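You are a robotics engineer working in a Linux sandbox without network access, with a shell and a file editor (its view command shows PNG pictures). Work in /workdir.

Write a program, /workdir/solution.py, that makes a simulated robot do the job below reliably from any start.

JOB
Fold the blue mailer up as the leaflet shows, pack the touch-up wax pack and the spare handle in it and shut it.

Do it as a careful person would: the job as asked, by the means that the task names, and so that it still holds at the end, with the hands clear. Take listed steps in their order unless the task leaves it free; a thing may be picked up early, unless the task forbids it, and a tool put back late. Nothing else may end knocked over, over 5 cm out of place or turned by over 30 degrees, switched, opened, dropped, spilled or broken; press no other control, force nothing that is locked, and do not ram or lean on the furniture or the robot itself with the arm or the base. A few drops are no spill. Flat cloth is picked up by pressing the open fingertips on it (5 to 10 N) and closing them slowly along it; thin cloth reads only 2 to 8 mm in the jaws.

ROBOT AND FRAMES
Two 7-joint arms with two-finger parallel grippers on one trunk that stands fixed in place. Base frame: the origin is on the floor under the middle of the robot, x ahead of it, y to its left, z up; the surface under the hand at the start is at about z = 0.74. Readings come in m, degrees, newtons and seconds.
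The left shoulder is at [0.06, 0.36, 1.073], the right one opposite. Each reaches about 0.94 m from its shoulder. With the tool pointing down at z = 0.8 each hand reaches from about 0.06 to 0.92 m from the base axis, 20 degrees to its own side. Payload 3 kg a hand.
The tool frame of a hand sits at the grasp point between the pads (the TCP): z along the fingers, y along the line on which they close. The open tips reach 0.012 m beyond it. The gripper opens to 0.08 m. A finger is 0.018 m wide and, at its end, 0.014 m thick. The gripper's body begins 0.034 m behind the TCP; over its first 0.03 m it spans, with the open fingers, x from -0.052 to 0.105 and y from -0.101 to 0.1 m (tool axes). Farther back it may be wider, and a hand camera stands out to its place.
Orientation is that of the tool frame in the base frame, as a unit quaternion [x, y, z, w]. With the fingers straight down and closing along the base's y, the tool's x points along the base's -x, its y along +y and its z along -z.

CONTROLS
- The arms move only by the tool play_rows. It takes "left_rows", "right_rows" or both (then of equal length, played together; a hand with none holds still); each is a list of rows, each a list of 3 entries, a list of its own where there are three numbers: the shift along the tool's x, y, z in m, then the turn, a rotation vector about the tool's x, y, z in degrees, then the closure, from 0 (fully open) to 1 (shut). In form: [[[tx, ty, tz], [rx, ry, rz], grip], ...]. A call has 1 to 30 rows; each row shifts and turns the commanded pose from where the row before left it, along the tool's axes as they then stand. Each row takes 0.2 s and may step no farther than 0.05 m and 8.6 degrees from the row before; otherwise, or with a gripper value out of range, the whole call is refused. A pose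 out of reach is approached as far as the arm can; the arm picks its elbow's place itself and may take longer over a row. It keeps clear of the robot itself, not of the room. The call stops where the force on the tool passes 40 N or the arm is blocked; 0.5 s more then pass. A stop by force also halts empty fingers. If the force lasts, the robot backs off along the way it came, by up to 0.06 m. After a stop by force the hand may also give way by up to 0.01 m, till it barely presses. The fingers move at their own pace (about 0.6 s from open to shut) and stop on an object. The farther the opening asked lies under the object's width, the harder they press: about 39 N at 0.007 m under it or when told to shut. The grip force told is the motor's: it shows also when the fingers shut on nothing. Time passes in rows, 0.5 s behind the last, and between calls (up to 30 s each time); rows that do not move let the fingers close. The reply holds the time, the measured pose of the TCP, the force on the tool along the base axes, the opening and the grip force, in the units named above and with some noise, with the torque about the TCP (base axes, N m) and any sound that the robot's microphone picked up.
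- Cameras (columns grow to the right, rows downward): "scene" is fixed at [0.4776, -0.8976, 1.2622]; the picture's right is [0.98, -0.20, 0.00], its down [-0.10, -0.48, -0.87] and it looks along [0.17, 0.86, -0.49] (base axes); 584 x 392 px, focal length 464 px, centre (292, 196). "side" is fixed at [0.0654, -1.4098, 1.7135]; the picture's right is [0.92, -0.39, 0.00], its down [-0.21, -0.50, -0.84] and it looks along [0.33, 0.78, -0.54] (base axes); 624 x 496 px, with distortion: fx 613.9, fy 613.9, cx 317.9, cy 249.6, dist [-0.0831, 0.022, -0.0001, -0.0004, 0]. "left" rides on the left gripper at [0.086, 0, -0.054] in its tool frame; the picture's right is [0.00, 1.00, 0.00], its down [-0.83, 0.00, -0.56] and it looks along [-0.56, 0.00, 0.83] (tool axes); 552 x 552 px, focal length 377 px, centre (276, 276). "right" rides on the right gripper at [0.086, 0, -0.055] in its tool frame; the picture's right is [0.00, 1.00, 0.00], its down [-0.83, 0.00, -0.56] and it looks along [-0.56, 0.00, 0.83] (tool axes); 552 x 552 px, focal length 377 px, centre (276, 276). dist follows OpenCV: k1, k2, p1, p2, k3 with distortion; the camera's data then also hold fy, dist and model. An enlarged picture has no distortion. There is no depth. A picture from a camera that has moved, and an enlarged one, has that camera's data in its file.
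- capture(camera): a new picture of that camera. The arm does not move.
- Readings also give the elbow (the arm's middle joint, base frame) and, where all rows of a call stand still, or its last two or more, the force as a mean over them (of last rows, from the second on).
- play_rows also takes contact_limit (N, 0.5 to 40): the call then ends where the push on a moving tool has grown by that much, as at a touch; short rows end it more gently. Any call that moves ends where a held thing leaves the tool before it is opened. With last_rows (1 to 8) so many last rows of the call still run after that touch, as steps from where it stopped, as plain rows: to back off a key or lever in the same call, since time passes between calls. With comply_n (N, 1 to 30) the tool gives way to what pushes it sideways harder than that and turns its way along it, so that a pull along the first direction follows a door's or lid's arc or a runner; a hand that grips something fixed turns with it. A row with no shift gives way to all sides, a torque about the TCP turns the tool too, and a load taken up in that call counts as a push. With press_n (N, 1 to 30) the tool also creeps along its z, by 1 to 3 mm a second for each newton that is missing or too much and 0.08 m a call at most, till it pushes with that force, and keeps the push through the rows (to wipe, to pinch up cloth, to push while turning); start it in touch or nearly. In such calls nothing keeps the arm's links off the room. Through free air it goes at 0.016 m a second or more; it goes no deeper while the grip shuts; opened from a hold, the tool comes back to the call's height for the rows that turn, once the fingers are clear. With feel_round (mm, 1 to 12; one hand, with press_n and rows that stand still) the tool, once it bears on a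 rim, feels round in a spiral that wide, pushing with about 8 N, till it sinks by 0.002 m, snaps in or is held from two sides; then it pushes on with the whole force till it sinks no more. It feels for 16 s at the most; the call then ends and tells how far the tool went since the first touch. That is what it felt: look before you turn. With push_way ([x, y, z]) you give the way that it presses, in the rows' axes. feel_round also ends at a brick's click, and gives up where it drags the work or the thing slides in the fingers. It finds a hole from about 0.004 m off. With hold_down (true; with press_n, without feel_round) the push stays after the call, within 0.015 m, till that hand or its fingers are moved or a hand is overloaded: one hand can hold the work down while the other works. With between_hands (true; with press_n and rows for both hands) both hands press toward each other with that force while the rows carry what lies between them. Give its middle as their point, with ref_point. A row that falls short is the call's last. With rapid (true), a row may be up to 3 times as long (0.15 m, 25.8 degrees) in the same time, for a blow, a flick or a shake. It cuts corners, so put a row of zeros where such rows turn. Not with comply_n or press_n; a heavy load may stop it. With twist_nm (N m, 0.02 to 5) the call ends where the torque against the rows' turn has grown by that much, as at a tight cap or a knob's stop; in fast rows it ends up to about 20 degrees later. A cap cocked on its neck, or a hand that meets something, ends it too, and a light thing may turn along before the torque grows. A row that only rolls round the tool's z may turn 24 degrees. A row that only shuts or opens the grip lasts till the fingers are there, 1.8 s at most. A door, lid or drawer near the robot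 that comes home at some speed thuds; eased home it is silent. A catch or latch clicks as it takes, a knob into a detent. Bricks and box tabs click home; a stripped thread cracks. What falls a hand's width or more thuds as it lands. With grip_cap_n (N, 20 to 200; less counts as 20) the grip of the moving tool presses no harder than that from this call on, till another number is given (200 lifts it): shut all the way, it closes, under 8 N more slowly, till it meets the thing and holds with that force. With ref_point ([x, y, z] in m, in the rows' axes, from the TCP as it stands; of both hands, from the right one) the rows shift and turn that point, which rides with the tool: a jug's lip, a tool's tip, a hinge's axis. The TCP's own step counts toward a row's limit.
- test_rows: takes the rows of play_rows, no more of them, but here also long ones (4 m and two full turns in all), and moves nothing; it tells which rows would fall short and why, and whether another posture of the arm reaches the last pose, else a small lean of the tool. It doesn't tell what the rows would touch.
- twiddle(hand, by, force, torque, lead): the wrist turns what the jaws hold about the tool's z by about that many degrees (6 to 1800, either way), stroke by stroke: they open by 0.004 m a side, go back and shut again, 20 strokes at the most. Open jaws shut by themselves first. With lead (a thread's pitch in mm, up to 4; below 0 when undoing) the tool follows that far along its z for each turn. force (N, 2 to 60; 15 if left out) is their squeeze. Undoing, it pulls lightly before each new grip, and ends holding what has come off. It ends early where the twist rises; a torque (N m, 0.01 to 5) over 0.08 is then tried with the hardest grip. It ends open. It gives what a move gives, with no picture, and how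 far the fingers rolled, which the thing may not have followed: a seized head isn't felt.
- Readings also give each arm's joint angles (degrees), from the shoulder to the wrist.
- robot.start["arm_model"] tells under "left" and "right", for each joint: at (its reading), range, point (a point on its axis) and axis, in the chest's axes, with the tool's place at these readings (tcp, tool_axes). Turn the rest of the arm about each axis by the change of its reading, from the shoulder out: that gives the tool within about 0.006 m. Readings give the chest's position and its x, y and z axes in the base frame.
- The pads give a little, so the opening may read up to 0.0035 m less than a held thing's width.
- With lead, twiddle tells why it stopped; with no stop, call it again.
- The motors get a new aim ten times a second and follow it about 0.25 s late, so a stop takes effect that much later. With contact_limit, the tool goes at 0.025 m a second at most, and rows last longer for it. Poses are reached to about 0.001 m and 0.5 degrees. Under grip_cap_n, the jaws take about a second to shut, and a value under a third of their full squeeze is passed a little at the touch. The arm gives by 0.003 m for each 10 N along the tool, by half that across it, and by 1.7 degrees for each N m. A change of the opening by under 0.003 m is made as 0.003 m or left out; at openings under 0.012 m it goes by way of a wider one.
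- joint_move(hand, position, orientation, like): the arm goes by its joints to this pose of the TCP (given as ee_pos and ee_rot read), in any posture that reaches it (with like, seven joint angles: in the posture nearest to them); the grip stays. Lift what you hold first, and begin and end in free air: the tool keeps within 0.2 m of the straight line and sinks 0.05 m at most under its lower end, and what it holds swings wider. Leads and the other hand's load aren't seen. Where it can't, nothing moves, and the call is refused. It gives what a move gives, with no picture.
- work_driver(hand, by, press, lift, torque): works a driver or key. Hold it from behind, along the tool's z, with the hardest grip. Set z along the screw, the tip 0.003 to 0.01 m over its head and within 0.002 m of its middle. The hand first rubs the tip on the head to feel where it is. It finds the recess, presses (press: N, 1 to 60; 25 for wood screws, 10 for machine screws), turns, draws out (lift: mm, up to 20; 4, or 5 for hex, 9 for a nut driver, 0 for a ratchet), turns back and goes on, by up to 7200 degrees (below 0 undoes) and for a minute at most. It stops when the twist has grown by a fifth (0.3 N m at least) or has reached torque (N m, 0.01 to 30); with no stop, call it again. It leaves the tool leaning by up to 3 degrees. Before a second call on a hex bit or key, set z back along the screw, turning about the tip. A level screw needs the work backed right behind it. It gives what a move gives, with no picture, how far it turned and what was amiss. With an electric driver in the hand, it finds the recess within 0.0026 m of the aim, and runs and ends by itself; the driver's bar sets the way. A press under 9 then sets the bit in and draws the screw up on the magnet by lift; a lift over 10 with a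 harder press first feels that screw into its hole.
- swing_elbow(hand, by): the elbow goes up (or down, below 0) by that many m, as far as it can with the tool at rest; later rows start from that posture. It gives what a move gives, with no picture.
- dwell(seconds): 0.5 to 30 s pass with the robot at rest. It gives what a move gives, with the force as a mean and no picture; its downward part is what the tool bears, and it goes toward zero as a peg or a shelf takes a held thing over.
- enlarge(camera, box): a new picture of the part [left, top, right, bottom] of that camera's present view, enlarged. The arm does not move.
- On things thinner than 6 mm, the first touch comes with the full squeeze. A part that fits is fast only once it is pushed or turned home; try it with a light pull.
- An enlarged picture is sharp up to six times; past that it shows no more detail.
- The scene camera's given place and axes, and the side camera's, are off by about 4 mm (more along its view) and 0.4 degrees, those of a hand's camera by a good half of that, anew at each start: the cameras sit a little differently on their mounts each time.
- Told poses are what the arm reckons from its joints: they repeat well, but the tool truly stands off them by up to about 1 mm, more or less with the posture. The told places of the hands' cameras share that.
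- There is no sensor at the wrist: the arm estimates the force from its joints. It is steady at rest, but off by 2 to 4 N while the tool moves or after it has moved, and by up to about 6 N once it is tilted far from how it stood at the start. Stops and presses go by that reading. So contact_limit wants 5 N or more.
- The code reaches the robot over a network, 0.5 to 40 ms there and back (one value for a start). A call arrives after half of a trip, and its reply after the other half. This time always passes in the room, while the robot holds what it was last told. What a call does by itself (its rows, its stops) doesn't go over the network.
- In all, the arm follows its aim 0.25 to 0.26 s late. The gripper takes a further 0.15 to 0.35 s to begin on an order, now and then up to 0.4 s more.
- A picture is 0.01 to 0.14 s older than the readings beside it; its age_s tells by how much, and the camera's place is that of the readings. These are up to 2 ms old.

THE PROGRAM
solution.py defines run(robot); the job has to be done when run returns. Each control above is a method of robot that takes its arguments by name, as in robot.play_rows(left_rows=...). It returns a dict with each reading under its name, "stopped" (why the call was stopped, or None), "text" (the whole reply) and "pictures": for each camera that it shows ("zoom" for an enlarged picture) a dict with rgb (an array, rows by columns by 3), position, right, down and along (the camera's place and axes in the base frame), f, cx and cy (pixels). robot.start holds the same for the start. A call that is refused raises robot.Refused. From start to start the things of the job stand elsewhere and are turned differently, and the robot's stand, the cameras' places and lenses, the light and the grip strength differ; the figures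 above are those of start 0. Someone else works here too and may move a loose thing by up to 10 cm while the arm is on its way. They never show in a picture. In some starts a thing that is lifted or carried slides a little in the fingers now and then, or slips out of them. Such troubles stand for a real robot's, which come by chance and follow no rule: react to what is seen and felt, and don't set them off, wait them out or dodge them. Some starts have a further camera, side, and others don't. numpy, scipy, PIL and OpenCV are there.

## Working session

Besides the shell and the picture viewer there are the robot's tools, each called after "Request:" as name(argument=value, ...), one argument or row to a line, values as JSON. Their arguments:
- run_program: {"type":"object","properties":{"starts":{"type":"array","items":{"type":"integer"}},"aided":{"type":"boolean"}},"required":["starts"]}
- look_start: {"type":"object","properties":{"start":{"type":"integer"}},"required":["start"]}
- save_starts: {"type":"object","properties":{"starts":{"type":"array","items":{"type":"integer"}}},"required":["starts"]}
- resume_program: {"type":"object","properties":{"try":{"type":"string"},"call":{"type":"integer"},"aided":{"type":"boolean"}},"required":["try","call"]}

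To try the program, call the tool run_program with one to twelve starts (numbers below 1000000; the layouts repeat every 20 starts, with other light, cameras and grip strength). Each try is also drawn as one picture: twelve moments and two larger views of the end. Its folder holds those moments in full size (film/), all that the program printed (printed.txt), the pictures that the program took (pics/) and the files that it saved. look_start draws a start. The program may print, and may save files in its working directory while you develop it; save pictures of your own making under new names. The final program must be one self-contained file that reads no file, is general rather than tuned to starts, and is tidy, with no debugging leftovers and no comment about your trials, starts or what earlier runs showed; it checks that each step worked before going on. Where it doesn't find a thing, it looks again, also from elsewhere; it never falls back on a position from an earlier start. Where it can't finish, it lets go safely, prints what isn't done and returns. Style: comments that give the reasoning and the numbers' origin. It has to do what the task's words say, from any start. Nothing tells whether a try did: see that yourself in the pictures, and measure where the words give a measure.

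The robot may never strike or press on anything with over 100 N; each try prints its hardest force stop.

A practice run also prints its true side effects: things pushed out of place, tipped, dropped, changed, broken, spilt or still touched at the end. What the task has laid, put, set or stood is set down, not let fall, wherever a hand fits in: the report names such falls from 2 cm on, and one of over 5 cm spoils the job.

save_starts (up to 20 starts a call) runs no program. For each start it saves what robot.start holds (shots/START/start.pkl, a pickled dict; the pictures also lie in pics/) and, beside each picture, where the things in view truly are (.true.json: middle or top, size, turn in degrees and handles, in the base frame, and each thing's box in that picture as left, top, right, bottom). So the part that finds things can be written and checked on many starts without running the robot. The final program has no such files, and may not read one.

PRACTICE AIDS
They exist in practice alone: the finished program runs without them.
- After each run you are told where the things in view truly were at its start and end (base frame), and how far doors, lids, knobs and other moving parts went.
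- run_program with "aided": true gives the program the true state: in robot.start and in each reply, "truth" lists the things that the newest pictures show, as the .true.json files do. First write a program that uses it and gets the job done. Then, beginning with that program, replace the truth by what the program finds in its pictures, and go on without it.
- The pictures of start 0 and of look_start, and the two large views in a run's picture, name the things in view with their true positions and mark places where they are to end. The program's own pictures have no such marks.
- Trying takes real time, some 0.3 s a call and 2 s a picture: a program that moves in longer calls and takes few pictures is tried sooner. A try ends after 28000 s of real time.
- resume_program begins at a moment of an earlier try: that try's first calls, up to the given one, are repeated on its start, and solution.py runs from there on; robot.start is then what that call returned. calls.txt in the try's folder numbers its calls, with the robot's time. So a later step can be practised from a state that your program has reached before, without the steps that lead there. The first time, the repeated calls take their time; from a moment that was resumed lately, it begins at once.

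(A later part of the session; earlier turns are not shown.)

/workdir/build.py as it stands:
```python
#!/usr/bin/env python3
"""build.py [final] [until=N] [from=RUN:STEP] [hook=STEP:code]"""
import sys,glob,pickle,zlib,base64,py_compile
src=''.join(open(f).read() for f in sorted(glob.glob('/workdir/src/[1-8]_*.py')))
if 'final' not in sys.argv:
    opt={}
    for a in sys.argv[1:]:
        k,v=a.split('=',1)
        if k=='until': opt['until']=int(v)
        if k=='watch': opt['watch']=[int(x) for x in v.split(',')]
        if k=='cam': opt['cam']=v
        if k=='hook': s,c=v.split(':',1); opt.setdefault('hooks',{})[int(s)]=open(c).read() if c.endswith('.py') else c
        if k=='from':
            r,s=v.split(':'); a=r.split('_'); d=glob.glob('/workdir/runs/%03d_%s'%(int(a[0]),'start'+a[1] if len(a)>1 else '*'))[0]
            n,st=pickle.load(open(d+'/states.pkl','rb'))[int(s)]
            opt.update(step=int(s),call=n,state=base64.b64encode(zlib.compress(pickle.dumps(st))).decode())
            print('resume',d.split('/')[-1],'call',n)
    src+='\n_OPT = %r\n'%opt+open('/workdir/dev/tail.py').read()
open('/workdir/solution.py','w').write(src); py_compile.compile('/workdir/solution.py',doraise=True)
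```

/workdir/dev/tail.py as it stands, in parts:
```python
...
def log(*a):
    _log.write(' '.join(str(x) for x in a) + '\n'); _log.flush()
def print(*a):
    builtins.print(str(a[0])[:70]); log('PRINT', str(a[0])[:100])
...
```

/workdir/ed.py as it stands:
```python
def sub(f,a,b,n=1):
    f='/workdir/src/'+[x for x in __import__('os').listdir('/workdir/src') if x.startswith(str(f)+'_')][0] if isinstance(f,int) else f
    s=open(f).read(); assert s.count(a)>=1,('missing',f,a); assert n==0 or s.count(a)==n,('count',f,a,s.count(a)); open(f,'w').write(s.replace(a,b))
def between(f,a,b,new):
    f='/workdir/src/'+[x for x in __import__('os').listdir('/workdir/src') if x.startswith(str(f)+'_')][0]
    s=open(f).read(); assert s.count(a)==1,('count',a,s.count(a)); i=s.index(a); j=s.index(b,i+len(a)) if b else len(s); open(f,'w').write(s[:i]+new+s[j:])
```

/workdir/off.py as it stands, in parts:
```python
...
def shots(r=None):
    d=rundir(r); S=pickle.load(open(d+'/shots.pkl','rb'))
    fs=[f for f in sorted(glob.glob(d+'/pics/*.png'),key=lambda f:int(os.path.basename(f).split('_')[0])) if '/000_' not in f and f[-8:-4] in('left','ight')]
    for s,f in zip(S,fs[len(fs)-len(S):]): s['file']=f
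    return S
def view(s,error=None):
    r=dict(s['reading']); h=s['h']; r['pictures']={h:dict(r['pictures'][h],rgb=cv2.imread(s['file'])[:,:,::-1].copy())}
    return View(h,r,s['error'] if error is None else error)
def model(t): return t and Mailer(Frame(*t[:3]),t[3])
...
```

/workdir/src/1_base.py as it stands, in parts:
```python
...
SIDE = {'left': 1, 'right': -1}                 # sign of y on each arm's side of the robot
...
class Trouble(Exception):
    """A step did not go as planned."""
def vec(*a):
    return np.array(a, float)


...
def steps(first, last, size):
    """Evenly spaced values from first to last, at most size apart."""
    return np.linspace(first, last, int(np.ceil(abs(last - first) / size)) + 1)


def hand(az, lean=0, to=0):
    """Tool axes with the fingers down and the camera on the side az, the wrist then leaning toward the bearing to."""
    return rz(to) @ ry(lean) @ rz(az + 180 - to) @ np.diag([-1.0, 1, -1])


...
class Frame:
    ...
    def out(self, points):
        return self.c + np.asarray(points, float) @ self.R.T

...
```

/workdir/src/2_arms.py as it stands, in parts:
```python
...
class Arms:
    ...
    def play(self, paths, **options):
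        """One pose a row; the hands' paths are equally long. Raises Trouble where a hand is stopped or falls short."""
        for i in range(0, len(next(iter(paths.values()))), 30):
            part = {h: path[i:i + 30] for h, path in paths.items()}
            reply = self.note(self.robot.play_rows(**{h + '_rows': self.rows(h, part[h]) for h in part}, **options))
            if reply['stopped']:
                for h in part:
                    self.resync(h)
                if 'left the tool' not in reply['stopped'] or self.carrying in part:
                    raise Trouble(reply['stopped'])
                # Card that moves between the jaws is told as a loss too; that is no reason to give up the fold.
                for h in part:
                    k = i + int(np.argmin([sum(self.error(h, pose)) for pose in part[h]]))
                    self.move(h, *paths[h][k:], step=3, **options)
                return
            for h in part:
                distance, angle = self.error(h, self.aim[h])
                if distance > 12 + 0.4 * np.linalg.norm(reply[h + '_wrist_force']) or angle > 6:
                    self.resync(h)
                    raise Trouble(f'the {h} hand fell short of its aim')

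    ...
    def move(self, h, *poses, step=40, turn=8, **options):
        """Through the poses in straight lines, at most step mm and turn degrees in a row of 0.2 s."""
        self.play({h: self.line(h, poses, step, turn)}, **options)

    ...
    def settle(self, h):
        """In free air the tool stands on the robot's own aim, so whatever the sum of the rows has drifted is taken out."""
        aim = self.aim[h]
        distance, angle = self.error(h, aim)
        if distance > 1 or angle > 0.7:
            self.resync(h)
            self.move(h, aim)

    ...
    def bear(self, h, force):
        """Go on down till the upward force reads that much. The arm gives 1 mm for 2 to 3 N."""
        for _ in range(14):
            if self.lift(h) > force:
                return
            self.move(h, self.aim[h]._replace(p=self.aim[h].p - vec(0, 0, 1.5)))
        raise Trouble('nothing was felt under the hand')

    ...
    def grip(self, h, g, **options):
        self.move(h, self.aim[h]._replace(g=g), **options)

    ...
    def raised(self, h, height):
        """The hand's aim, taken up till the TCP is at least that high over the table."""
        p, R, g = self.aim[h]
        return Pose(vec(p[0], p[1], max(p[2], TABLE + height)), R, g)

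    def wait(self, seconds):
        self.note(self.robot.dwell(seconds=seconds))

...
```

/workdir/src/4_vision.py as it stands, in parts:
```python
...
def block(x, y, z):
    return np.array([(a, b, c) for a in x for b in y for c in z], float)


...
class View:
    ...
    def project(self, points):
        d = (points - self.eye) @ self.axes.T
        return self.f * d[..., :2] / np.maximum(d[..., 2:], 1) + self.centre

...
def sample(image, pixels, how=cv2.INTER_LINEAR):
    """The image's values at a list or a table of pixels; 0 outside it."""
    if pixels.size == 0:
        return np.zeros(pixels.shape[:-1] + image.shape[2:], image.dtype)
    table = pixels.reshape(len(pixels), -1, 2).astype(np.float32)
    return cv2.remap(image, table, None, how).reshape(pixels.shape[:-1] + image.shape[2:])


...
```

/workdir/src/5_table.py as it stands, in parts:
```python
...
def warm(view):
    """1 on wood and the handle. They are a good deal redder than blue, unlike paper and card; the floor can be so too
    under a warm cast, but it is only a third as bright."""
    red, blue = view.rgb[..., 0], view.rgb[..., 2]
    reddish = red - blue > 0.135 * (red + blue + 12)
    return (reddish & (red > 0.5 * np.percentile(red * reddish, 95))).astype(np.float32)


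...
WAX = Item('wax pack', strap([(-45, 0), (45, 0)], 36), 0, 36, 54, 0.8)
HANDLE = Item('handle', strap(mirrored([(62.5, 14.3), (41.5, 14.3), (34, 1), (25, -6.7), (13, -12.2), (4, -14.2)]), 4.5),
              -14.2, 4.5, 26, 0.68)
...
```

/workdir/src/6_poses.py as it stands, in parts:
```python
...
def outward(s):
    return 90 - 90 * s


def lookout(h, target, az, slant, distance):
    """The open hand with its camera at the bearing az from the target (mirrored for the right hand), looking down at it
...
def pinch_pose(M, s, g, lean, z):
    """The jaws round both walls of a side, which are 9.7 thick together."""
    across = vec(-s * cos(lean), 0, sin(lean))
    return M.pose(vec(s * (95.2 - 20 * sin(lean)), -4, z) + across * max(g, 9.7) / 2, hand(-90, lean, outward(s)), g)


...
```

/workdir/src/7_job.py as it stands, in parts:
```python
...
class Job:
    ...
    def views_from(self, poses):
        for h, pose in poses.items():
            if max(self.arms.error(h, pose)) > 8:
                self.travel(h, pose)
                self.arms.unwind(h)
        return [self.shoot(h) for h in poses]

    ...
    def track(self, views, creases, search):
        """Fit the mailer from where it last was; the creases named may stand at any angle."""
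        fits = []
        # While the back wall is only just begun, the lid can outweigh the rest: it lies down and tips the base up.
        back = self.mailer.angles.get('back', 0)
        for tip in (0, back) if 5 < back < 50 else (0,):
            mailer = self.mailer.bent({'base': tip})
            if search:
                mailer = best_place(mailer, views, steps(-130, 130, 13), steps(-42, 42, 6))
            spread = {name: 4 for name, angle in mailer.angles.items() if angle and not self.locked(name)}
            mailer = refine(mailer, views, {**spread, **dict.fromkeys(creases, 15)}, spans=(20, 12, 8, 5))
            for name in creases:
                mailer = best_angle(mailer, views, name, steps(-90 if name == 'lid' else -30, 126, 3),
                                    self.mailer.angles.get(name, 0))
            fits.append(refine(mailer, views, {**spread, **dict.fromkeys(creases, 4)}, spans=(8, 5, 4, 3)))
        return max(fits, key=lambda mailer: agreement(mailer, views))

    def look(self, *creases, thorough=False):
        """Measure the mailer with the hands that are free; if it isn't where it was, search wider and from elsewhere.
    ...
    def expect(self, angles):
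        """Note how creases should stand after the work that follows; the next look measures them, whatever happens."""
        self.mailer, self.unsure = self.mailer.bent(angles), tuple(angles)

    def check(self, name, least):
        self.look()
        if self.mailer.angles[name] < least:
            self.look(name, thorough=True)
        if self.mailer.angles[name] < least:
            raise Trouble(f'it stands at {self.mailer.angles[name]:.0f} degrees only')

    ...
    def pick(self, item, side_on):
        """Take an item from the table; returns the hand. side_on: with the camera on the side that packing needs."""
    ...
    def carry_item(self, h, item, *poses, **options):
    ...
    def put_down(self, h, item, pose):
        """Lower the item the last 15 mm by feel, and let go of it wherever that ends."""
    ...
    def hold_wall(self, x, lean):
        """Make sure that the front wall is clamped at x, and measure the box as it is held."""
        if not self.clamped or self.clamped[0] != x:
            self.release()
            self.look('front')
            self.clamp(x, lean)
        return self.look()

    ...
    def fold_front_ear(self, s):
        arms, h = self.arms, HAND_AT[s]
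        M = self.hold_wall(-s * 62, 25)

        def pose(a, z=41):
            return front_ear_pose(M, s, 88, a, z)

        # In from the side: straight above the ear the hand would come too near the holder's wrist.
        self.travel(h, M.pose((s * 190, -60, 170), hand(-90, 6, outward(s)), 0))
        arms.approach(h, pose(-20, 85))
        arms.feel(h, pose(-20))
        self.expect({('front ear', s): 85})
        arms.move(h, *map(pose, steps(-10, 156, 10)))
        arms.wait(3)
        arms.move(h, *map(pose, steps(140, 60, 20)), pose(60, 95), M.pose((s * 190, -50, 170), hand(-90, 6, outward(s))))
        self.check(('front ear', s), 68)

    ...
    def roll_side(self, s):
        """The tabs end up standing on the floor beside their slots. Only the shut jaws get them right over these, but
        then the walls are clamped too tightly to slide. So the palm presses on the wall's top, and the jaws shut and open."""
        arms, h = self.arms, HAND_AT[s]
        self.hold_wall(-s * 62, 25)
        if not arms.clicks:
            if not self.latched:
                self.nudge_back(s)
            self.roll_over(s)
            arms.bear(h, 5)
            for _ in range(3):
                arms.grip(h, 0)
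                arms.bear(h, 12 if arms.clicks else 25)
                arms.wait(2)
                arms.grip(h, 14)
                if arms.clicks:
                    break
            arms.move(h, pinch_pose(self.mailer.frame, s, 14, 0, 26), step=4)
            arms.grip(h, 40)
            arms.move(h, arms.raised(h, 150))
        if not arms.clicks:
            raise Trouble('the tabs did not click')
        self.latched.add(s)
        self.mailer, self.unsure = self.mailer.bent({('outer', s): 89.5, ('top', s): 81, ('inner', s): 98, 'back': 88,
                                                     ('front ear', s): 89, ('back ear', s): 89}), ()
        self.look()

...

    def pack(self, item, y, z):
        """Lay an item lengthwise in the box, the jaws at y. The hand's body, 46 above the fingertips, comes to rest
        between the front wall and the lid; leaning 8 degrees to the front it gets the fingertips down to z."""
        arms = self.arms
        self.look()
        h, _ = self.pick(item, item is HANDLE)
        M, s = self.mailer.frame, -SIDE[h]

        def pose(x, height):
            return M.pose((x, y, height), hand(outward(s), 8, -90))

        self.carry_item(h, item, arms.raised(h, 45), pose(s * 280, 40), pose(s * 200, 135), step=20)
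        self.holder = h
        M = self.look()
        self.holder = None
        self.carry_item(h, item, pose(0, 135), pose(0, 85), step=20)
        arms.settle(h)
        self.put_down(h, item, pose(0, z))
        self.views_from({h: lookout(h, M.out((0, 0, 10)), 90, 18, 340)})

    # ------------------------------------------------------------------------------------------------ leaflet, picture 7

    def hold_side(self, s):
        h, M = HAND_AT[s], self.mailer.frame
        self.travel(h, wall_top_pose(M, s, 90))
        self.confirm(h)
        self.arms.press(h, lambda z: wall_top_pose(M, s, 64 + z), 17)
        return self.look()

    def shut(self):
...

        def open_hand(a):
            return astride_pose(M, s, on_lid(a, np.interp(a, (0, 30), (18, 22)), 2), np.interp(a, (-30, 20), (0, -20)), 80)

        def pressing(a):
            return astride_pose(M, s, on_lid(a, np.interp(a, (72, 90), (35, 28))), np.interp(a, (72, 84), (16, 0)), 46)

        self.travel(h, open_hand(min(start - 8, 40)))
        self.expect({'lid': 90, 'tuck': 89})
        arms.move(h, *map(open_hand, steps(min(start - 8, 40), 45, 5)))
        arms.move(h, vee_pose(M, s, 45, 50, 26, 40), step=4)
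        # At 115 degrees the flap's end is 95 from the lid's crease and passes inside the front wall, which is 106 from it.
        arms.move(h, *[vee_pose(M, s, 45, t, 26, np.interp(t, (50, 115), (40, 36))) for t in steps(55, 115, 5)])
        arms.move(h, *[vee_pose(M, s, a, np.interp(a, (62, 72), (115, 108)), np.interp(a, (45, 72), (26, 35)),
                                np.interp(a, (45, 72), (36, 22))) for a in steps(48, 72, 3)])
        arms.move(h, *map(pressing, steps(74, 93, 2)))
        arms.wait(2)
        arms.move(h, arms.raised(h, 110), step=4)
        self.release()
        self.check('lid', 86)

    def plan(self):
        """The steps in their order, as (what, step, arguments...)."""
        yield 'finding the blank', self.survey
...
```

View /workdir/view/a.png

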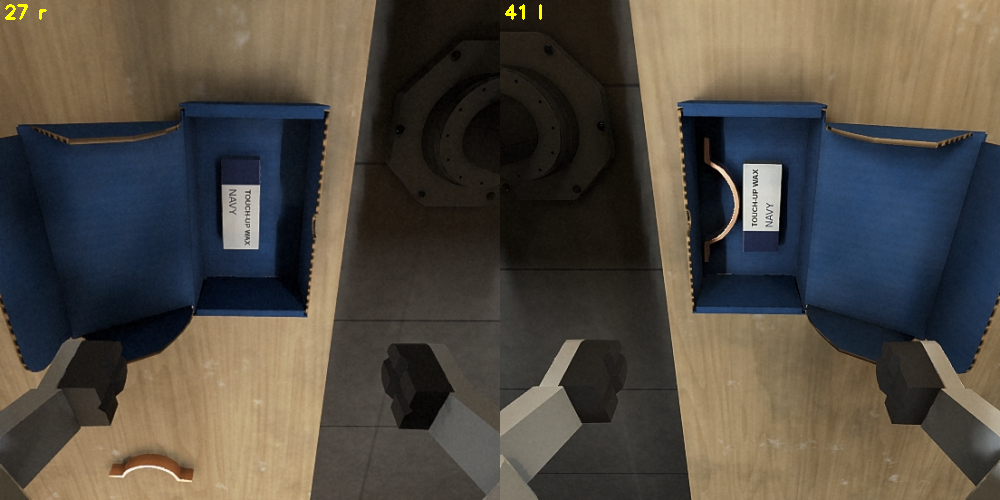

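```bash
cd /workdir && cat > x/p2.py <<'EOF'
from ed import *
sub(2,"""            part = {h: path[i:i + 30] for h, path in paths.items()}
""","""            part, before = {h: path[i:i + 30] for h, path in paths.items()}, self.reading
""")
sub(2,"""                if distance > 12 + 0.4 * np.linalg.norm(reply[h + '_wrist_force']) or angle > 6:
""","""                load = max(np.linalg.norm(reading[h + '_wrist_force']) for reading in (before, reply))
                if distance > 12 + 0.4 * load or angle > 6:
""")
sub(7,"""            arms.bear(h, 5)
            for _ in range(3):
                arms.grip(h, 0)
                arms.bear(h, 12 if arms.clicks else 25)
                arms.wait(2)
                arms.grip(h, 14)
                if arms.clicks:
                    break
            arms.move(h, pinch_pose(self.mailer.frame, s, 14, 0, 26), step=4)
""","""            # The palm is 46 above the fingertips and meets the top, which is 66 high till the tabs are in, at z = 20.
            arms.move(h, pinch_pose(M, s, 13, 0, 17), step=1.5)
            for _ in range(3):
                if not arms.clicks:
                    arms.grip(h, 0)
                    arms.bear(h, 24)
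                    arms.wait(2)
                    arms.grip(h, 14)
                    arms.move(h, arms.aim[h]._replace(p=arms.aim[h].p + vec(0, 0, 1)))
            arms.move(h, pinch_pose(M, s, 14, 0, 26), step=4)
""")
sub(7,"""        self.hold_wall(-s * 62, 25)
        if not arms.clicks:""","""        M = self.hold_wall(-s * 62, 25)
        if not arms.clicks:""")
open('/workdir/src/5_table.py','a').write('''
def in_box(item, view, M):
    """Whether a view from above shows the item in the open box, where nothing else is paler or redder than the card.
    The wax pack's white label is a patch of 62 x 36, the handle a strip of 140 x 4.5 at least and redder than wood."""
    cell = block(range(-80, 81), range(-48, 49), (21,)).reshape(161, 97, 3)
    red, _, blue = np.moveaxis(sample(view.rgb, view.project(M.out(cell))), 2, 0)
    wood = np.median(view.rgb[warm(view) > 0], axis=0)
    pale = red > np.maximum(0.7 * blue, 0.15 * wood[0])
    copper = pale & (red * wood[2] > 0.9 * blue * wood[0])
    if item is HANDLE:
        return copper.sum() > 120
    return (cv2.blur((pale & ~copper).astype(np.float32), (13, 13)) > 0.75).sum() > 200

''')
between(7,"    def pack(self, item, y, z):","    # ------------------------------------------------------------------------------------------------ leaflet, picture 7",'''    def packed(self, item, h):
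        M = self.mailer.frame
        return in_box(item, *self.views_from({h: lookout(h, M.out((0, 0, 10)), 90, 18, 340)}), M)

    def pack(self, item, y, z):
        """Lay an item lengthwise in the box, the jaws at y. The hand's body, 46 above the fingertips, comes to rest
        between the front wall and the lid; leaning 8 degrees to the front it gets the fingertips down to z."""
        arms = self.arms
        self.look()
        if self.places[item.name] is None and any(self.packed(item, h) for h in SIDE):
            return                  # it left the jaws over the box
        h, _ = self.pick(item, item is HANDLE)
        M, s = self.mailer.frame, -SIDE[h]

        def pose(x, height):
            return M.pose((x, y, height), hand(outward(s), 8, -90))

        # The item stays low, where a slip does no harm, till the box has been measured again and only the wall is left.
        self.carry_item(h, item, arms.raised(h, 40), pose(s * 290, 35), step=20)
        self.holder = h
        M = self.look()
        self.holder = None
        self.carry_item(h, item, pose(s * 260, 35), pose(s * 190, 120), pose(0, 120), pose(0, 85), step=20)
        arms.settle(h)
        self.put_down(h, item, pose(0, z))
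        if not self.packed(item, h):
            raise Trouble('it is not to be seen in the box')

''')
sub(7,"steps(-90 if name == 'lid' else -30, 126, 3),","steps(-90, 93, 3) if name == 'lid' else steps(-30, 126, 3),")
sub(7,"""        self.expect({'lid': 90, 'tuck': 89})""","""        self.expect({'lid': 90, 'tuck': 89, ('wing', 1): 92, ('wing', -1): 92})""")
sub(7,"""        self.check('lid', 86)
""","""        self.check('lid', 86)
        if min(self.mailer.angles[name] for name in ('tuck', ('wing', 1), ('wing', -1))) < 70:
            raise Trouble('a flap has stayed outside')
""")
EOF
./r x/p2.py && cat > x/c1.py <<'EOF'
from off import *
import types
S=shots('58')
for k in (27,41):
    s=S[k]; v=view(s); M=model(s['prior']).frame
    cell = block(range(-80, 81), range(-48, 49), (21,)).reshape(161, 97, 3)
    red, _, blue = np.moveaxis(sample(v.rgb, v.project(M.out(cell))), 2, 0)
    wood = np.median(v.rgb[warm(v) > 0], axis=0)
    pale = red > np.maximum(0.7 * blue, 0.15 * wood[0])
    copper = pale & (red * wood[2] > 0.9 * blue * wood[0])
    print(wood,pale.sum(),copper.sum(),(cv2.blur((pale & ~copper).astype(np.float32), (13, 13)) > 0.75).sum(),in_box(WAX,v,M),in_box(HANDLE,v,M))
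EOF
./r x/c1.py; tail -c 300 src/5_table.py | cat -A | tail -4; sed -n '/^def find_item/,$p' src/5_table.py | sed -n '14,20p'
```

```text
[149.1 126.3  95.5] 2579 0 1948 True False
[152.6 130.   95.4] 3645 530 1994 True True
    if item is HANDLE:$
        return copper.sum() > 120$
    return (cv2.blur((pale & ~copper).astype(np.float32), (13, 13)) > 0.75).sum() > 200$
$
    frame, overlap = fit_item(item, Frame(*place, yaw), views, images)
    return frame if overlap > item.overlap else None



def in_box(item, view, M):
    """Whether a view from above shows the item in the open box, where nothing else is paler or redder than the card.
```

```bash
cd /workdir
cat > S <<'EOF'
#!/bin/bash
# S run: summary (troubles, stops) of all starts of a run
for d in /workdir/runs/$(printf %03d $1)_*; do echo "#### ${d##*/}"; awk '/^==/{h=$0;p=0} /PRINT|STOP|REFUSED|Traceback|Error|reach|thud|END/{ if($0 ~ /left the tool/ && $0 ~ /STOP/) next; if(!p){print h;p=1}; print }' $d/log.txt | cut -c1-${2:-150}; done
EOF
chmod +x S; ./build.py
```

```text
(no output)
```

Request:
run_program(
  starts=[20,22,23,31,34,35],
  aided=true,
)

```text
start 20: the program ran to its end; ended at 989 s after 596 calls; force stops 0; side effects: none; picture: runs/059_start20/film.png
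truly, at the start (base frame, m): blue mailer middle [0.578, -0.051, 0.741], turned -142.0 degrees; touch-up wax pack middle [0.622, -0.421, 0.749], turned 110.0 degrees; blue mailer inside top [0.581, -0.055, 0.743], turned -142.0 degrees; spare handle middle [0.597, 0.211, 0.749], turned 175.0 degrees; blue mailer right lid wing middle [0.601, -0.248, 0.741], turned to 0.0 degrees (shut 90.0, open 0.0); blue mailer right back ear middle [0.541, -0.187, 0.741], turned to 0.0 degrees (shut 90.0, open 0.0); blue mailer left front ear middle [0.616, 0.084, 0.741], turned to -0.0 degrees (shut 90.0, open 0.0); blue mailer lid middle [0.682, -0.183, 0.741], turned to -0.0 degrees (shut 90.0, open 0.0); blue mailer left wall top middle [0.702, 0.047, 0.741], turned to 0.0 degrees (shut 90.0, open 0.0); blue mailer left outer wall middle [0.675, 0.026, 0.741], turned to -0.0 degrees (shut 90.0, open 0.0); blue mailer left inner wall middle [0.728, 0.067, 0.741], turned to 0.0 degrees (shut 90.0, open 0.0); blue mailer tuck flap middle [0.732, -0.245, 0.741], turned to -0.0 degrees (shut 90.0, open 0.0); blue mailer right inner wall middle [0.429, -0.17, 0.741], turned to -0.0 degrees (shut 90.0, open 0.0); blue mailer right wall top middle [0.455, -0.15, 0.741], turned to -0.0 degrees (shut 90.0, open 0.0); blue mailer right outer wall middle [0.481, -0.129, 0.741], turned to -0.0 degrees (shut 90.0, open 0.0); blue mailer front wall middle [0.526, 0.015, 0.741], turned to 0.0 degrees (shut 90.0, open 0.0)
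truly, at the end (base frame, m): blue mailer middle [0.596, 0.001, 0.741], turned -89.0 degrees; touch-up wax pack middle [0.606, -0.002, 0.752], turned -89.0 degrees; blue mailer inside top [0.6, 0.001, 0.743], turned -89.0 degrees; spare handle middle [0.57, 0.002, 0.752], turned 90.0 degrees; blue mailer right wall top middle [0.597, -0.09, 0.803], turned to 85.5 degrees (shut 90.0, open 0.0); blue mailer left wall top middle [0.595, 0.091, 0.803], turned to 88.8 degrees (shut 90.0, open 0.0); blue mailer right lid wing middle [0.598, -0.081, 0.778], turned to 91.5 degrees (shut 90.0, open 0.0); blue mailer left lid wing middle [0.596, 0.082, 0.778], turned to 91.9 degrees (shut 90.0, open 0.0); blue mailer right outer wall middle [0.597, -0.093, 0.772], turned to 89.6 degrees (shut 90.0, open 0.0); blue mailer right inner wall middle [0.597, -0.086, 0.773], turned to 93.8 degrees (shut 90.0, open 0.0); blue mailer right front ear middle [0.566, -0.09, 0.771], turned to 89.5 degrees (shut 90.0, open 0.0); blue mailer left outer wall middle [0.595, 0.094, 0.772], turned to 89.5 degrees (shut 90.0, open 0.0); blue mailer left inner wall middle [0.595, 0.087, 0.773], turned to 90.5 degrees (shut 90.0, open 0.0); blue mailer left front ear middle [0.565, 0.09, 0.771], turned to 89.5 degrees (shut 90.0, open 0.0); blue mailer right back ear middle [0.627, -0.089, 0.77], turned to 89.5 degrees (shut 90.0, open 0.0); blue mailer left back ear middle [0.625, 0.091, 0.77], turned to 89.5 degrees (shut 90.0, open 0.0)
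truly, parts that move: blue mailer right lid wing turns from 90 (shut) to 0 (open) degrees: 0 at the start, 0 to 159.6 on the way, 91.5 at the end; blue mailer right back ear turns from 90 (shut) to 0 (open) degrees: 0 at the start, -27.8 to 150.9 on the way, 89.5 at the end; blue mailer left front ear turns from 90 (shut) to 0 (open) degrees: -0 at the start, -0.8 to 159.3 on the way, 89.5 at the end; blue mailer lid turns from 90 (shut) to 0 (open) degrees: -0 at the start, -105.9 to 91.3 on the way, 91.3 at the end; blue mailer left wall top turns from 90 (shut) to 0 (open) degrees: 0 at the start, 0 to 99.3 on the way, 88.8 at the end; blue mailer left outer wall turns from 90 (shut) to 0 (open) degrees: -0 at the start, -0 to 90.4 on the way, 89.5 at the end; blue mailer left inner wall turns from 90 (shut) to 0 (open) degrees: 0 at the start, 0 to 104.8 on the way, 90.5 at the end; blue mailer tuck flap turns from 90 (shut) to 0 (open) degrees: -0 at the start, -0 to 114.8 on the way, 88.3 at the end
The mailer is folded, packed and shut.

start 22: the program ran to its end; ended at 999 s after 621 calls; force stops 0; side effects: none; picture: runs/059_start22/film.png
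truly, at the start (base frame, m): blue mailer middle [0.614, 0.023, 0.741], turned -56.0 degrees; touch-up wax pack middle [0.643, -0.27, 0.749], turned -83.0 degrees; blue mailer inside top [0.618, 0.025, 0.743], turned -56.0 degrees; spare handle middle [0.814, 0.302, 0.749], turned -153.0 degrees; blue mailer left inner wall middle [0.507, 0.182, 0.741], turned to 0.0 degrees (shut 90.0, open 0.0); blue mailer left wall top middle [0.526, 0.154, 0.741], turned to 0.0 degrees (shut 90.0, open 0.0); blue mailer left outer wall middle [0.545, 0.126, 0.741], turned to -0.0 degrees (shut 90.0, open 0.0); blue mailer left back ear middle [0.62, 0.164, 0.741], turned to 0.0 degrees (shut 90.0, open 0.0); blue mailer left lid wing middle [0.695, 0.204, 0.741], turned to 0.0 degrees (shut 90.0, open 0.0); blue mailer left front ear middle [0.482, 0.071, 0.741], turned to -0.0 degrees (shut 90.0, open 0.0); blue mailer right front ear middle [0.609, -0.118, 0.741], turned to -0.0 degrees (shut 90.0, open 0.0); blue mailer back wall middle [0.684, 0.071, 0.741], turned to -0.0 degrees (shut 90.0, open 0.0); blue mailer right inner wall middle [0.721, -0.135, 0.741], turned to 0.0 degrees (shut 90.0, open 0.0); blue mailer right wall top middle [0.703, -0.108, 0.741], turned to 0.0 degrees (shut 90.0, open 0.0); blue mailer right outer wall middle [0.684, -0.08, 0.741], turned to -0.0 degrees (shut 90.0, open 0.0); blue mailer lid middle [0.753, 0.117, 0.741], turned to -0.0 degrees (shut 90.0, open 0.0)
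truly, at the end (base frame, m): blue mailer middle [0.637, 0.001, 0.741], turned -89.0 degrees; touch-up wax pack middle [0.646, 0.0, 0.752], turned 90.0 degrees; blue mailer inside top [0.641, 0.001, 0.743], turned -89.0 degrees; spare handle middle [0.702, 0.345, 0.749], turned 136.0 degrees; blue mailer left lid wing middle [0.724, 0.083, 0.848], turned to 93.0 degrees (shut 90.0, open 0.0); blue mailer tuck flap middle [0.782, 0.003, 0.881], turned to 59.0 degrees (shut 90.0, open 0.0); blue mailer lid middle [0.736, 0.002, 0.828], turned to -60.1 degrees (shut 90.0, open 0.0); blue mailer right lid wing middle [0.727, -0.079, 0.848], turned to 92.9 degrees (shut 90.0, open 0.0); blue mailer left wall top middle [0.635, 0.091, 0.803], turned to 88.6 degrees (shut 90.0, open 0.0); blue mailer right wall top middle [0.638, -0.089, 0.803], turned to 88.3 degrees (shut 90.0, open 0.0); blue mailer left inner wall middle [0.635, 0.087, 0.773], turned to 90.7 degrees (shut 90.0, open 0.0); blue mailer back wall middle [0.691, 0.002, 0.772], turned to 89.7 degrees (shut 90.0, open 0.0); blue mailer front wall middle [0.582, 0.0, 0.772], turned to 89.2 degrees (shut 90.0, open 0.0); blue mailer left outer wall middle [0.635, 0.094, 0.772], turned to 89.5 degrees (shut 90.0, open 0.0); blue mailer left back ear middle [0.666, 0.091, 0.771], turned to 89.5 degrees (shut 90.0, open 0.0); blue mailer left front ear middle [0.605, 0.09, 0.771], turned to 89.5 degrees (shut 90.0, open 0.0)
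truly, parts that move: blue mailer left inner wall turns from 90 (shut) to 0 (open) degrees: 0 at the start, 0 to 107.2 on the way, 90.7 at the end; blue mailer left wall top turns from 90 (shut) to 0 (open) degrees: 0 at the start, -0.1 to 99.4 on the way, 88.6 at the end; blue mailer left outer wall turns from 90 (shut) to 0 (open) degrees: -0 at the start, -0.4 to 90.5 on the way, 89.5 at the end; blue mailer left back ear turns from 90 (shut) to 0 (open) degrees: 0 at the start, -27.7 to 152 on the way, 89.5 at the end; blue mailer left lid wing turns from 90 (shut) to 0 (open) degrees: 0 at the start, -0.6 to 162.2 on the way, 93 at the end; blue mailer left front ear turns from 90 (shut) to 0 (open) degrees: -0 at the start, -0 to 155.2 on the way, 89.5 at the end; blue mailer right front ear turns from 90 (shut) to 0 (open) degrees: -0 at the start, -0 to 153 on the way, 89.5 at the end; blue mailer back wall turns from 90 (shut) to 0 (open) degrees: -0 at the start, -0 to 148 on the way, 89.7 at the end
setting the wax pack aside: the jaws missed the wax pack
packing the handle: stopped in row 9 (left hand): the held thing left 
packing the handle: the right hand fell short of its aim
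packing the handle: the right hand fell short of its aim
packing the handle: the right hand fell short of its aim
Not done: packing the handle, shutting the lid

start 23: the program ran to its end; ended at 1316 s after 831 calls; force stops 1, the hardest at 40 N; side effects: none; picture: runs/059_start23/film.png
truly, at the start (base frame, m): blue mailer middle [0.641, -0.166, 0.741], turned 132.0 degrees; touch-up wax pack middle [0.522, -0.475, 0.749], turned 132.0 degrees; blue mailer inside top [0.638, -0.169, 0.743], turned 132.0 degrees; spare handle middle [0.646, 0.172, 0.749], turned 1.0 degrees; blue mailer tuck flap middle [0.458, -0.332, 0.741], turned to -0.0 degrees (shut 90.0, open 0.0); blue mailer lid middle [0.517, -0.279, 0.741], turned to -0.0 degrees (shut 90.0, open 0.0); blue mailer left lid wing middle [0.587, -0.356, 0.741], turned to 0.0 degrees (shut 90.0, open 0.0); blue mailer back wall middle [0.579, -0.223, 0.741], turned to -0.0 degrees (shut 90.0, open 0.0); blue mailer right lid wing middle [0.447, -0.202, 0.741], turned to 0.0 degrees (shut 90.0, open 0.0); blue mailer left back ear middle [0.656, -0.306, 0.741], turned to 0.0 degrees (shut 90.0, open 0.0); blue mailer right back ear middle [0.503, -0.138, 0.741], turned to 0.0 degrees (shut 90.0, open 0.0); blue mailer right front ear middle [0.627, -0.026, 0.741], turned to -0.0 degrees (shut 90.0, open 0.0); blue mailer right inner wall middle [0.513, -0.025, 0.741], turned to 0.0 degrees (shut 90.0, open 0.0); blue mailer left outer wall middle [0.725, -0.258, 0.741], turned to -0.0 degrees (shut 90.0, open 0.0); blue mailer right wall top middle [0.535, -0.049, 0.741], turned to 0.0 degrees (shut 90.0, open 0.0); blue mailer left wall top middle [0.747, -0.283, 0.741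], turned to 0.0 degrees (shut 90.0, open 0.0)
truly, at the end (base frame, m): blue mailer middle [0.605, -0.005, 0.741], turned -91.0 degrees; touch-up wax pack middle [0.619, -0.008, 0.752], turned -91.0 degrees; blue mailer inside top [0.609, -0.005, 0.743], turned -91.0 degrees; spare handle middle [0.58, -0.005, 0.752], turned 83.0 degrees; blue mailer left wall top middle [0.606, 0.086, 0.803], turned to 89.0 degrees (shut 90.0, open 0.0); blue mailer right wall top middle [0.604, -0.095, 0.803], turned to 88.5 degrees (shut 90.0, open 0.0); blue mailer lid middle [0.606, -0.005, 0.8], turned to 91.5 degrees (shut 90.0, open 0.0); blue mailer left lid wing middle [0.608, 0.076, 0.778], turned to 92.8 degrees (shut 90.0, open 0.0); blue mailer right lid wing middle [0.605, -0.086, 0.778], turned to 92.8 degrees (shut 90.0, open 0.0); blue mailer left back ear middle [0.636, 0.085, 0.77], turned to 89.5 degrees (shut 90.0, open 0.0); blue mailer right back ear middle [0.634, -0.095, 0.77], turned to 89.5 degrees (shut 90.0, open 0.0); blue mailer left outer wall middle [0.606, 0.089, 0.772], turned to 89.5 degrees (shut 90.0, open 0.0); blue mailer left inner wall middle [0.606, 0.082, 0.773], turned to 90.3 degrees (shut 90.0, open 0.0); blue mailer right inner wall middle [0.604, -0.091, 0.773], turned to 90.8 degrees (shut 90.0, open 0.0); blue mailer right outer wall middle [0.604, -0.098, 0.772], turned to 89.5 degrees (shut 90.0, open 0.0); blue mailer left front ear middle [0.576, 0.086, 0.771], turned to 89.5 degrees (shut 90.0, open 0.0)
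truly, parts that move: blue mailer tuck flap turns from 90 (shut) to 0 (open) degrees: -0 at the start, -2.9 to 116.5 on the way, 88.1 at the end; blue mailer lid turns from 90 (shut) to 0 (open) degrees: -0 at the start, -106 to 91.5 on the way, 91.5 at the end; blue mailer left lid wing turns from 90 (shut) to 0 (open) degrees: 0 at the start, -0.4 to 161.9 on the way, 92.8 at the end; blue mailer back wall turns from 90 (shut) to 0 (open) degrees: -0 at the start, -0 to 148.9 on the way, 91 at the end; blue mailer right lid wing turns from 90 (shut) to 0 (open) degrees: 0 at the start, -0.1 to 161.9 on the way, 92.8 at the end; blue mailer left back ear turns from 90 (shut) to 0 (open) degrees: 0 at the start, -29.8 to 153.3 on the way, 89.5 at the end; blue mailer right back ear turns from 90 (shut) to 0 (open) degrees: 0 at the start, -29.8 to 154.7 on the way, 89.5 at the end; blue mailer right front ear turns from 90 (shut) to 0 (open) degrees: -0 at the start, -1.6 to 152.8 on the way, 89.5 at the end
setting the wax pack aside: stopped in row 9 (right hand): the held th
folding the front wall: stopped in row 11 (right hand): the force on t
shutting the lid: a flap has stayed outside
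shutting the lid: a flap has stayed outside
shutting the lid: a flap has stayed outside
The mailer is folded, packed and shut.

start 31: the program ran to its end; ended at 975 s after 581 calls; force stops 0; side effects: none; picture: runs/059_start31/film.png
truly, at the start (base frame, m): blue mailer middle [0.641, -0.158, 0.741], turned 30.0 degrees; touch-up wax pack middle [0.599, -0.393, 0.749], turned -61.0 degrees; blue mailer inside top [0.639, -0.155, 0.743], turned 30.0 degrees; spare handle middle [0.656, 0.278, 0.749], turned 118.0 degrees; blue mailer tuck flap middle [0.519, 0.056, 0.741], turned to -0.0 degrees (shut 90.0, open 0.0); blue mailer lid middle [0.558, -0.013, 0.741], turned to -0.0 degrees (shut 90.0, open 0.0); blue mailer right lid wing middle [0.649, 0.039, 0.741], turned to 0.0 degrees (shut 90.0, open 0.0); blue mailer left inner wall middle [0.475, -0.253, 0.741], turned to -0.0 degrees (shut 90.0, open 0.0); blue mailer left lid wing middle [0.467, -0.064, 0.741], turned to 0.0 degrees (shut 90.0, open 0.0); blue mailer left wall top middle [0.504, -0.236, 0.741], turned to -0.0 degrees (shut 90.0, open 0.0); blue mailer left outer wall middle [0.533, -0.22, 0.741], turned to -0.0 degrees (shut 90.0, open 0.0); blue mailer left front ear middle [0.583, -0.287, 0.741], turned to -0.0 degrees (shut 90.0, open 0.0); blue mailer back wall middle [0.599, -0.085, 0.741], turned to -0.0 degrees (shut 90.0, open 0.0); blue mailer right back ear middle [0.699, -0.03, 0.741], turned to 0.0 degrees (shut 90.0, open 0.0); blue mailer left back ear middle [0.501, -0.142, 0.741], turned to 0.0 degrees (shut 90.0, open 0.0); blue mailer front wall middle [0.683, -0.231, 0.741], turned to 0.0 degrees (shut 90.0, open 0.0)
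truly, at the end (base frame, m): blue mailer middle [0.643, 0.001, 0.741], turned -90.0 degrees; touch-up wax pack middle [0.655, 0.001, 0.752], turned 90.0 degrees; blue mailer inside top [0.647, 0.001, 0.743], turned -90.0 degrees; spare handle middle [0.617, 0.002, 0.752], turned 90.0 degrees; blue mailer right wall top middle [0.643, -0.089, 0.803], turned to 88.1 degrees (shut 90.0, open 0.0); blue mailer left wall top middle [0.643, 0.091, 0.803], turned to 88.3 degrees (shut 90.0, open 0.0); blue mailer right lid wing middle [0.643, -0.08, 0.778], turned to 92.6 degrees (shut 90.0, open 0.0); blue mailer right outer wall middle [0.642, -0.092, 0.772], turned to 89.5 degrees (shut 90.0, open 0.0); blue mailer left lid wing middle [0.644, 0.082, 0.778], turned to 92.7 degrees (shut 90.0, open 0.0); blue mailer right inner wall middle [0.643, -0.085, 0.773], turned to 91.2 degrees (shut 90.0, open 0.0); blue mailer right front ear middle [0.612, -0.089, 0.771], turned to 89.5 degrees (shut 90.0, open 0.0); blue mailer left outer wall middle [0.643, 0.095, 0.772], turned to 89.5 degrees (shut 90.0, open 0.0); blue mailer left front ear middle [0.613, 0.091, 0.771], turned to 89.5 degrees (shut 90.0, open 0.0); blue mailer left inner wall middle [0.643, 0.088, 0.773], turned to 91.0 degrees (shut 90.0, open 0.0); blue mailer right back ear middle [0.672, -0.089, 0.77], turned to 89.5 degrees (shut 90.0, open 0.0); blue mailer left back ear middle [0.673, 0.091, 0.77], turned to 89.5 degrees (shut 90.0, open 0.0)
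truly, parts that move: blue mailer tuck flap turns from 90 (shut) to 0 (open) degrees: -0 at the start, -2.4 to 117.3 on the way, 88.3 at the end; blue mailer lid turns from 90 (shut) to 0 (open) degrees: -0 at the start, -106.9 to 91.3 on the way, 91.3 at the end; blue mailer right lid wing turns from 90 (shut) to 0 (open) degrees: 0 at the start, -0.4 to 161.2 on the way, 92.6 at the end; blue mailer left inner wall turns from 90 (shut) to 0 (open) degrees: -0 at the start, -0 to 108.3 on the way, 91 at the end; blue mailer left lid wing turns from 90 (shut) to 0 (open) degrees: 0 at the start, -0.4 to 161.6 on the way, 92.7 at the end; blue mailer left wall top turns from 90 (shut) to 0 (open) degrees: -0 at the start, -0.1 to 99.2 on the way, 88.3 at the end; blue mailer left outer wall turns from 90 (shut) to 0 (open) degrees: -0 at the start, -1.1 to 90.4 on the way, 89.5 at the end; blue mailer left front ear turns from 90 (shut) to 0 (open) degrees: -0 at the start, -0 to 146.2 on the way, 89.5 at the end
The mailer is folded, packed and shut.

start 34: the program ran to its end; ended at 1002 s after 615 calls; force stops 0; side effects: none; picture: runs/059_start34/film.png
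truly, at the start (base frame, m): blue mailer middle [0.644, -0.04, 0.741], turned -142.0 degrees; touch-up wax pack middle [0.649, -0.34, 0.749], turned 10.0 degrees; blue mailer inside top [0.647, -0.043, 0.743], turned -142.0 degrees; spare handle middle [0.91, 0.211, 0.749], turned 156.0 degrees; blue mailer right inner wall middle [0.493, -0.157, 0.741], turned to 0.0 degrees (shut 90.0, open 0.0); blue mailer right wall top middle [0.519, -0.136, 0.741], turned to 0.0 degrees (shut 90.0, open 0.0); blue mailer right back ear middle [0.605, -0.175, 0.741], turned to 0.0 degrees (shut 90.0, open 0.0); blue mailer right outer wall middle [0.546, -0.116, 0.741], turned to -0.0 degrees (shut 90.0, open 0.0); blue mailer right lid wing middle [0.664, -0.236, 0.741], turned to 0.0 degrees (shut 90.0, open 0.0); blue mailer right front ear middle [0.503, -0.043, 0.741], turned to -0.0 degrees (shut 90.0, open 0.0); blue mailer back wall middle [0.696, -0.107, 0.741], turned to -0.0 degrees (shut 90.0, open 0.0); blue mailer lid middle [0.746, -0.172, 0.741], turned to -0.0 degrees (shut 90.0, open 0.0); blue mailer left front ear middle [0.683, 0.096, 0.741], turned to -0.0 degrees (shut 90.0, open 0.0); blue mailer front wall middle [0.593, 0.027, 0.741], turned to 0.0 degrees (shut 90.0, open 0.0); blue mailer tuck flap middle [0.795, -0.235, 0.741], turned to -0.0 degrees (shut 90.0, open 0.0); blue mailer left inner wall middle [0.795, 0.077, 0.741], turned to 0.0 degrees (shut 90.0, open 0.0)
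truly, at the end (base frame, m): blue mailer middle [0.638, -0.001, 0.741], turned -89.0 degrees; touch-up wax pack middle [0.649, -0.002, 0.752], turned 91.0 degrees; blue mailer inside top [0.642, -0.001, 0.743], turned -89.0 degrees; spare handle middle [0.613, 0.003, 0.752], turned 91.0 degrees; blue mailer right wall top middle [0.639, -0.091, 0.803], turned to 80.5 degrees (shut 90.0, open 0.0); blue mailer left wall top middle [0.637, 0.089, 0.803], turned to 88.5 degrees (shut 90.0, open 0.0); blue mailer lid middle [0.639, -0.001, 0.8], turned to 91.3 degrees (shut 90.0, open 0.0); blue mailer left lid wing middle [0.638, 0.08, 0.778], turned to 91.3 degrees (shut 90.0, open 0.0); blue mailer right lid wing middle [0.64, -0.082, 0.778], turned to 93.6 degrees (shut 90.0, open 0.0); blue mailer right inner wall middle [0.639, -0.087, 0.774], turned to 98.7 degrees (shut 90.0, open 0.0); blue mailer left back ear middle [0.667, 0.089, 0.77], turned to 89.5 degrees (shut 90.0, open 0.0); blue mailer left inner wall middle [0.638, 0.085, 0.773], turned to 90.8 degrees (shut 90.0, open 0.0); blue mailer left outer wall middle [0.637, 0.092, 0.772], turned to 89.5 degrees (shut 90.0, open 0.0); blue mailer right back ear middle [0.669, -0.091, 0.77], turned to 89.5 degrees (shut 90.0, open 0.0); blue mailer right outer wall middle [0.639, -0.095, 0.772], turned to 89.6 degrees (shut 90.0, open 0.0); blue mailer right front ear middle [0.609, -0.091, 0.771], turned to 89.5 degrees (shut 90.0, open 0.0)
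truly, parts that move: blue mailer right inner wall turns from 90 (shut) to 0 (open) degrees: 0 at the start, 0 to 99.9 on the way, 98.7 at the end; blue mailer right wall top turns from 90 (shut) to 0 (open) degrees: 0 at the start, -0.1 to 95.2 on the way, 80.5 at the end; blue mailer right back ear turns from 90 (shut) to 0 (open) degrees: 0 at the start, -27.1 to 154.4 on the way, 89.5 at the end; blue mailer right outer wall turns from 90 (shut) to 0 (open) degrees: -0 at the start, -0.6 to 90.4 on the way, 89.6 at the end; blue mailer right lid wing turns from 90 (shut) to 0 (open) degrees: 0 at the start, -0.4 to 163.2 on the way, 93.6 at the end; blue mailer right front ear turns from 90 (shut) to 0 (open) degrees: -0 at the start, -0.4 to 150.5 on the way, 89.5 at the end; blue mailer back wall turns from 90 (shut) to 0 (open) degrees: -0 at the start, -0 to 147.8 on the way, 91.2 at the end; blue mailer lid turns from 90 (shut) to 0 (open) degrees: -0 at the start, -106 to 91.3 on the way, 91.3 at the end
The mailer is folded, packed and shut.

start 35: the program ran to its end; ended at 1185 s after 749 calls; force stops 0; side effects: none; picture: runs/059_start35/film.png
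truly, at the start (base frame, m): blue mailer middle [0.694, -0.038, 0.741], turned 135.0 degrees; touch-up wax pack middle [0.878, -0.341, 0.749], turned 117.0 degrees; blue mailer inside top [0.691, -0.04, 0.743], turned 135.0 degrees; spare handle middle [0.771, 0.381, 0.749], turned 7.0 degrees; blue mailer left lid wing middle [0.65, -0.23, 0.741], turned to 0.0 degrees (shut 90.0, open 0.0); blue mailer left back ear middle [0.716, -0.177, 0.741], turned to 0.0 degrees (shut 90.0, open 0.0); blue mailer lid middle [0.576, -0.157, 0.741], turned to -0.0 degrees (shut 90.0, open 0.0); blue mailer tuck flap middle [0.52, -0.213, 0.741], turned to -0.0 degrees (shut 90.0, open 0.0); blue mailer back wall middle [0.634, -0.098, 0.741], turned to -0.0 degrees (shut 90.0, open 0.0); blue mailer left outer wall middle [0.782, -0.125, 0.741], turned to -0.0 degrees (shut 90.0, open 0.0); blue mailer left wall top middle [0.806, -0.149, 0.741], turned to 0.0 degrees (shut 90.0, open 0.0); blue mailer left inner wall middle [0.83, -0.172, 0.741], turned to 0.0 degrees (shut 90.0, open 0.0); blue mailer right front ear middle [0.672, 0.102, 0.741], turned to -0.0 degrees (shut 90.0, open 0.0); blue mailer right lid wing middle [0.502, -0.083, 0.741], turned to 0.0 degrees (shut 90.0, open 0.0); blue mailer right inner wall middle [0.558, 0.097, 0.741], turned to 0.0 degrees (shut 90.0, open 0.0); blue mailer right wall top middle [0.582, 0.074, 0.741], turned to 0.0 degrees (shut 90.0, open 0.0)
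truly, at the end (base frame, m): blue mailer middle [0.635, -0.004, 0.741], turned -93.0 degrees; touch-up wax pack middle [0.646, -0.005, 0.752], turned -92.0 degrees; blue mailer inside top [0.639, -0.004, 0.743], turned -93.0 degrees; spare handle middle [0.608, -0.001, 0.752], turned 81.0 degrees; blue mailer left wall top middle [0.639, 0.086, 0.803], turned to 79.9 degrees (shut 90.0, open 0.0); blue mailer right wall top middle [0.631, -0.094, 0.803], turned to 88.3 degrees (shut 90.0, open 0.0); blue mailer lid middle [0.636, -0.004, 0.809], turned to 81.4 degrees (shut 90.0, open 0.0); blue mailer left lid wing middle [0.636, 0.077, 0.787], turned to 93.5 degrees (shut 90.0, open 0.0); blue mailer right lid wing middle [0.629, -0.084, 0.787], turned to 93.5 degrees (shut 90.0, open 0.0); blue mailer left inner wall middle [0.639, 0.083, 0.774], turned to 99.3 degrees (shut 90.0, open 0.0); blue mailer left outer wall middle [0.639, 0.09, 0.772], turned to 89.6 degrees (shut 90.0, open 0.0); blue mailer right back ear middle [0.661, -0.095, 0.77], turned to 89.5 degrees (shut 90.0, open 0.0); blue mailer left back ear middle [0.669, 0.085, 0.77], turned to 89.5 degrees (shut 90.0, open 0.0); blue mailer right inner wall middle [0.631, -0.09, 0.773], turned to 91.0 degrees (shut 90.0, open 0.0); blue mailer right outer wall middle [0.631, -0.097, 0.772], turned to 89.5 degrees (shut 90.0, open 0.0); blue mailer left front ear middle [0.609, 0.088, 0.771], turned to 89.5 degrees (shut 90.0, open 0.0)
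truly, parts that move: blue mailer left lid wing turns from 90 (shut) to 0 (open) degrees: 0 at the start, -0.1 to 163 on the way, 93.5 at the end; blue mailer left back ear turns from 90 (shut) to 0 (open) degrees: 0 at the start, -27.4 to 147 on the way, 89.5 at the end; blue mailer lid turns from 90 (shut) to 0 (open) degrees: -0 at the start, -106 to 81.8 on the way, 81.4 at the end; blue mailer tuck flap turns from 90 (shut) to 0 (open) degrees: -0 at the start, -1.9 to 116.4 on the way, 97.2 at the end; blue mailer back wall turns from 90 (shut) to 0 (open) degrees: -0 at the start, -0 to 147.8 on the way, 91.2 at the end; blue mailer left outer wall turns from 90 (shut) to 0 (open) degrees: -0 at the start, -0 to 90.4 on the way, 89.6 at the end; blue mailer left wall top turns from 90 (shut) to 0 (open) degrees: 0 at the start, 0 to 99.4 on the way, 79.9 at the end; blue mailer left inner wall turns from 90 (shut) to 0 (open) degrees: 0 at the start, 0 to 99.5 on the way, 99.3 at the end
shutting the lid: it stands at 80 degrees only
shutting the lid: it stands at 78 degrees only
shutting the lid: it stands at 79 degrees only
shutting the lid: it stands at 80 degrees only
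Not done: shutting the lid
```

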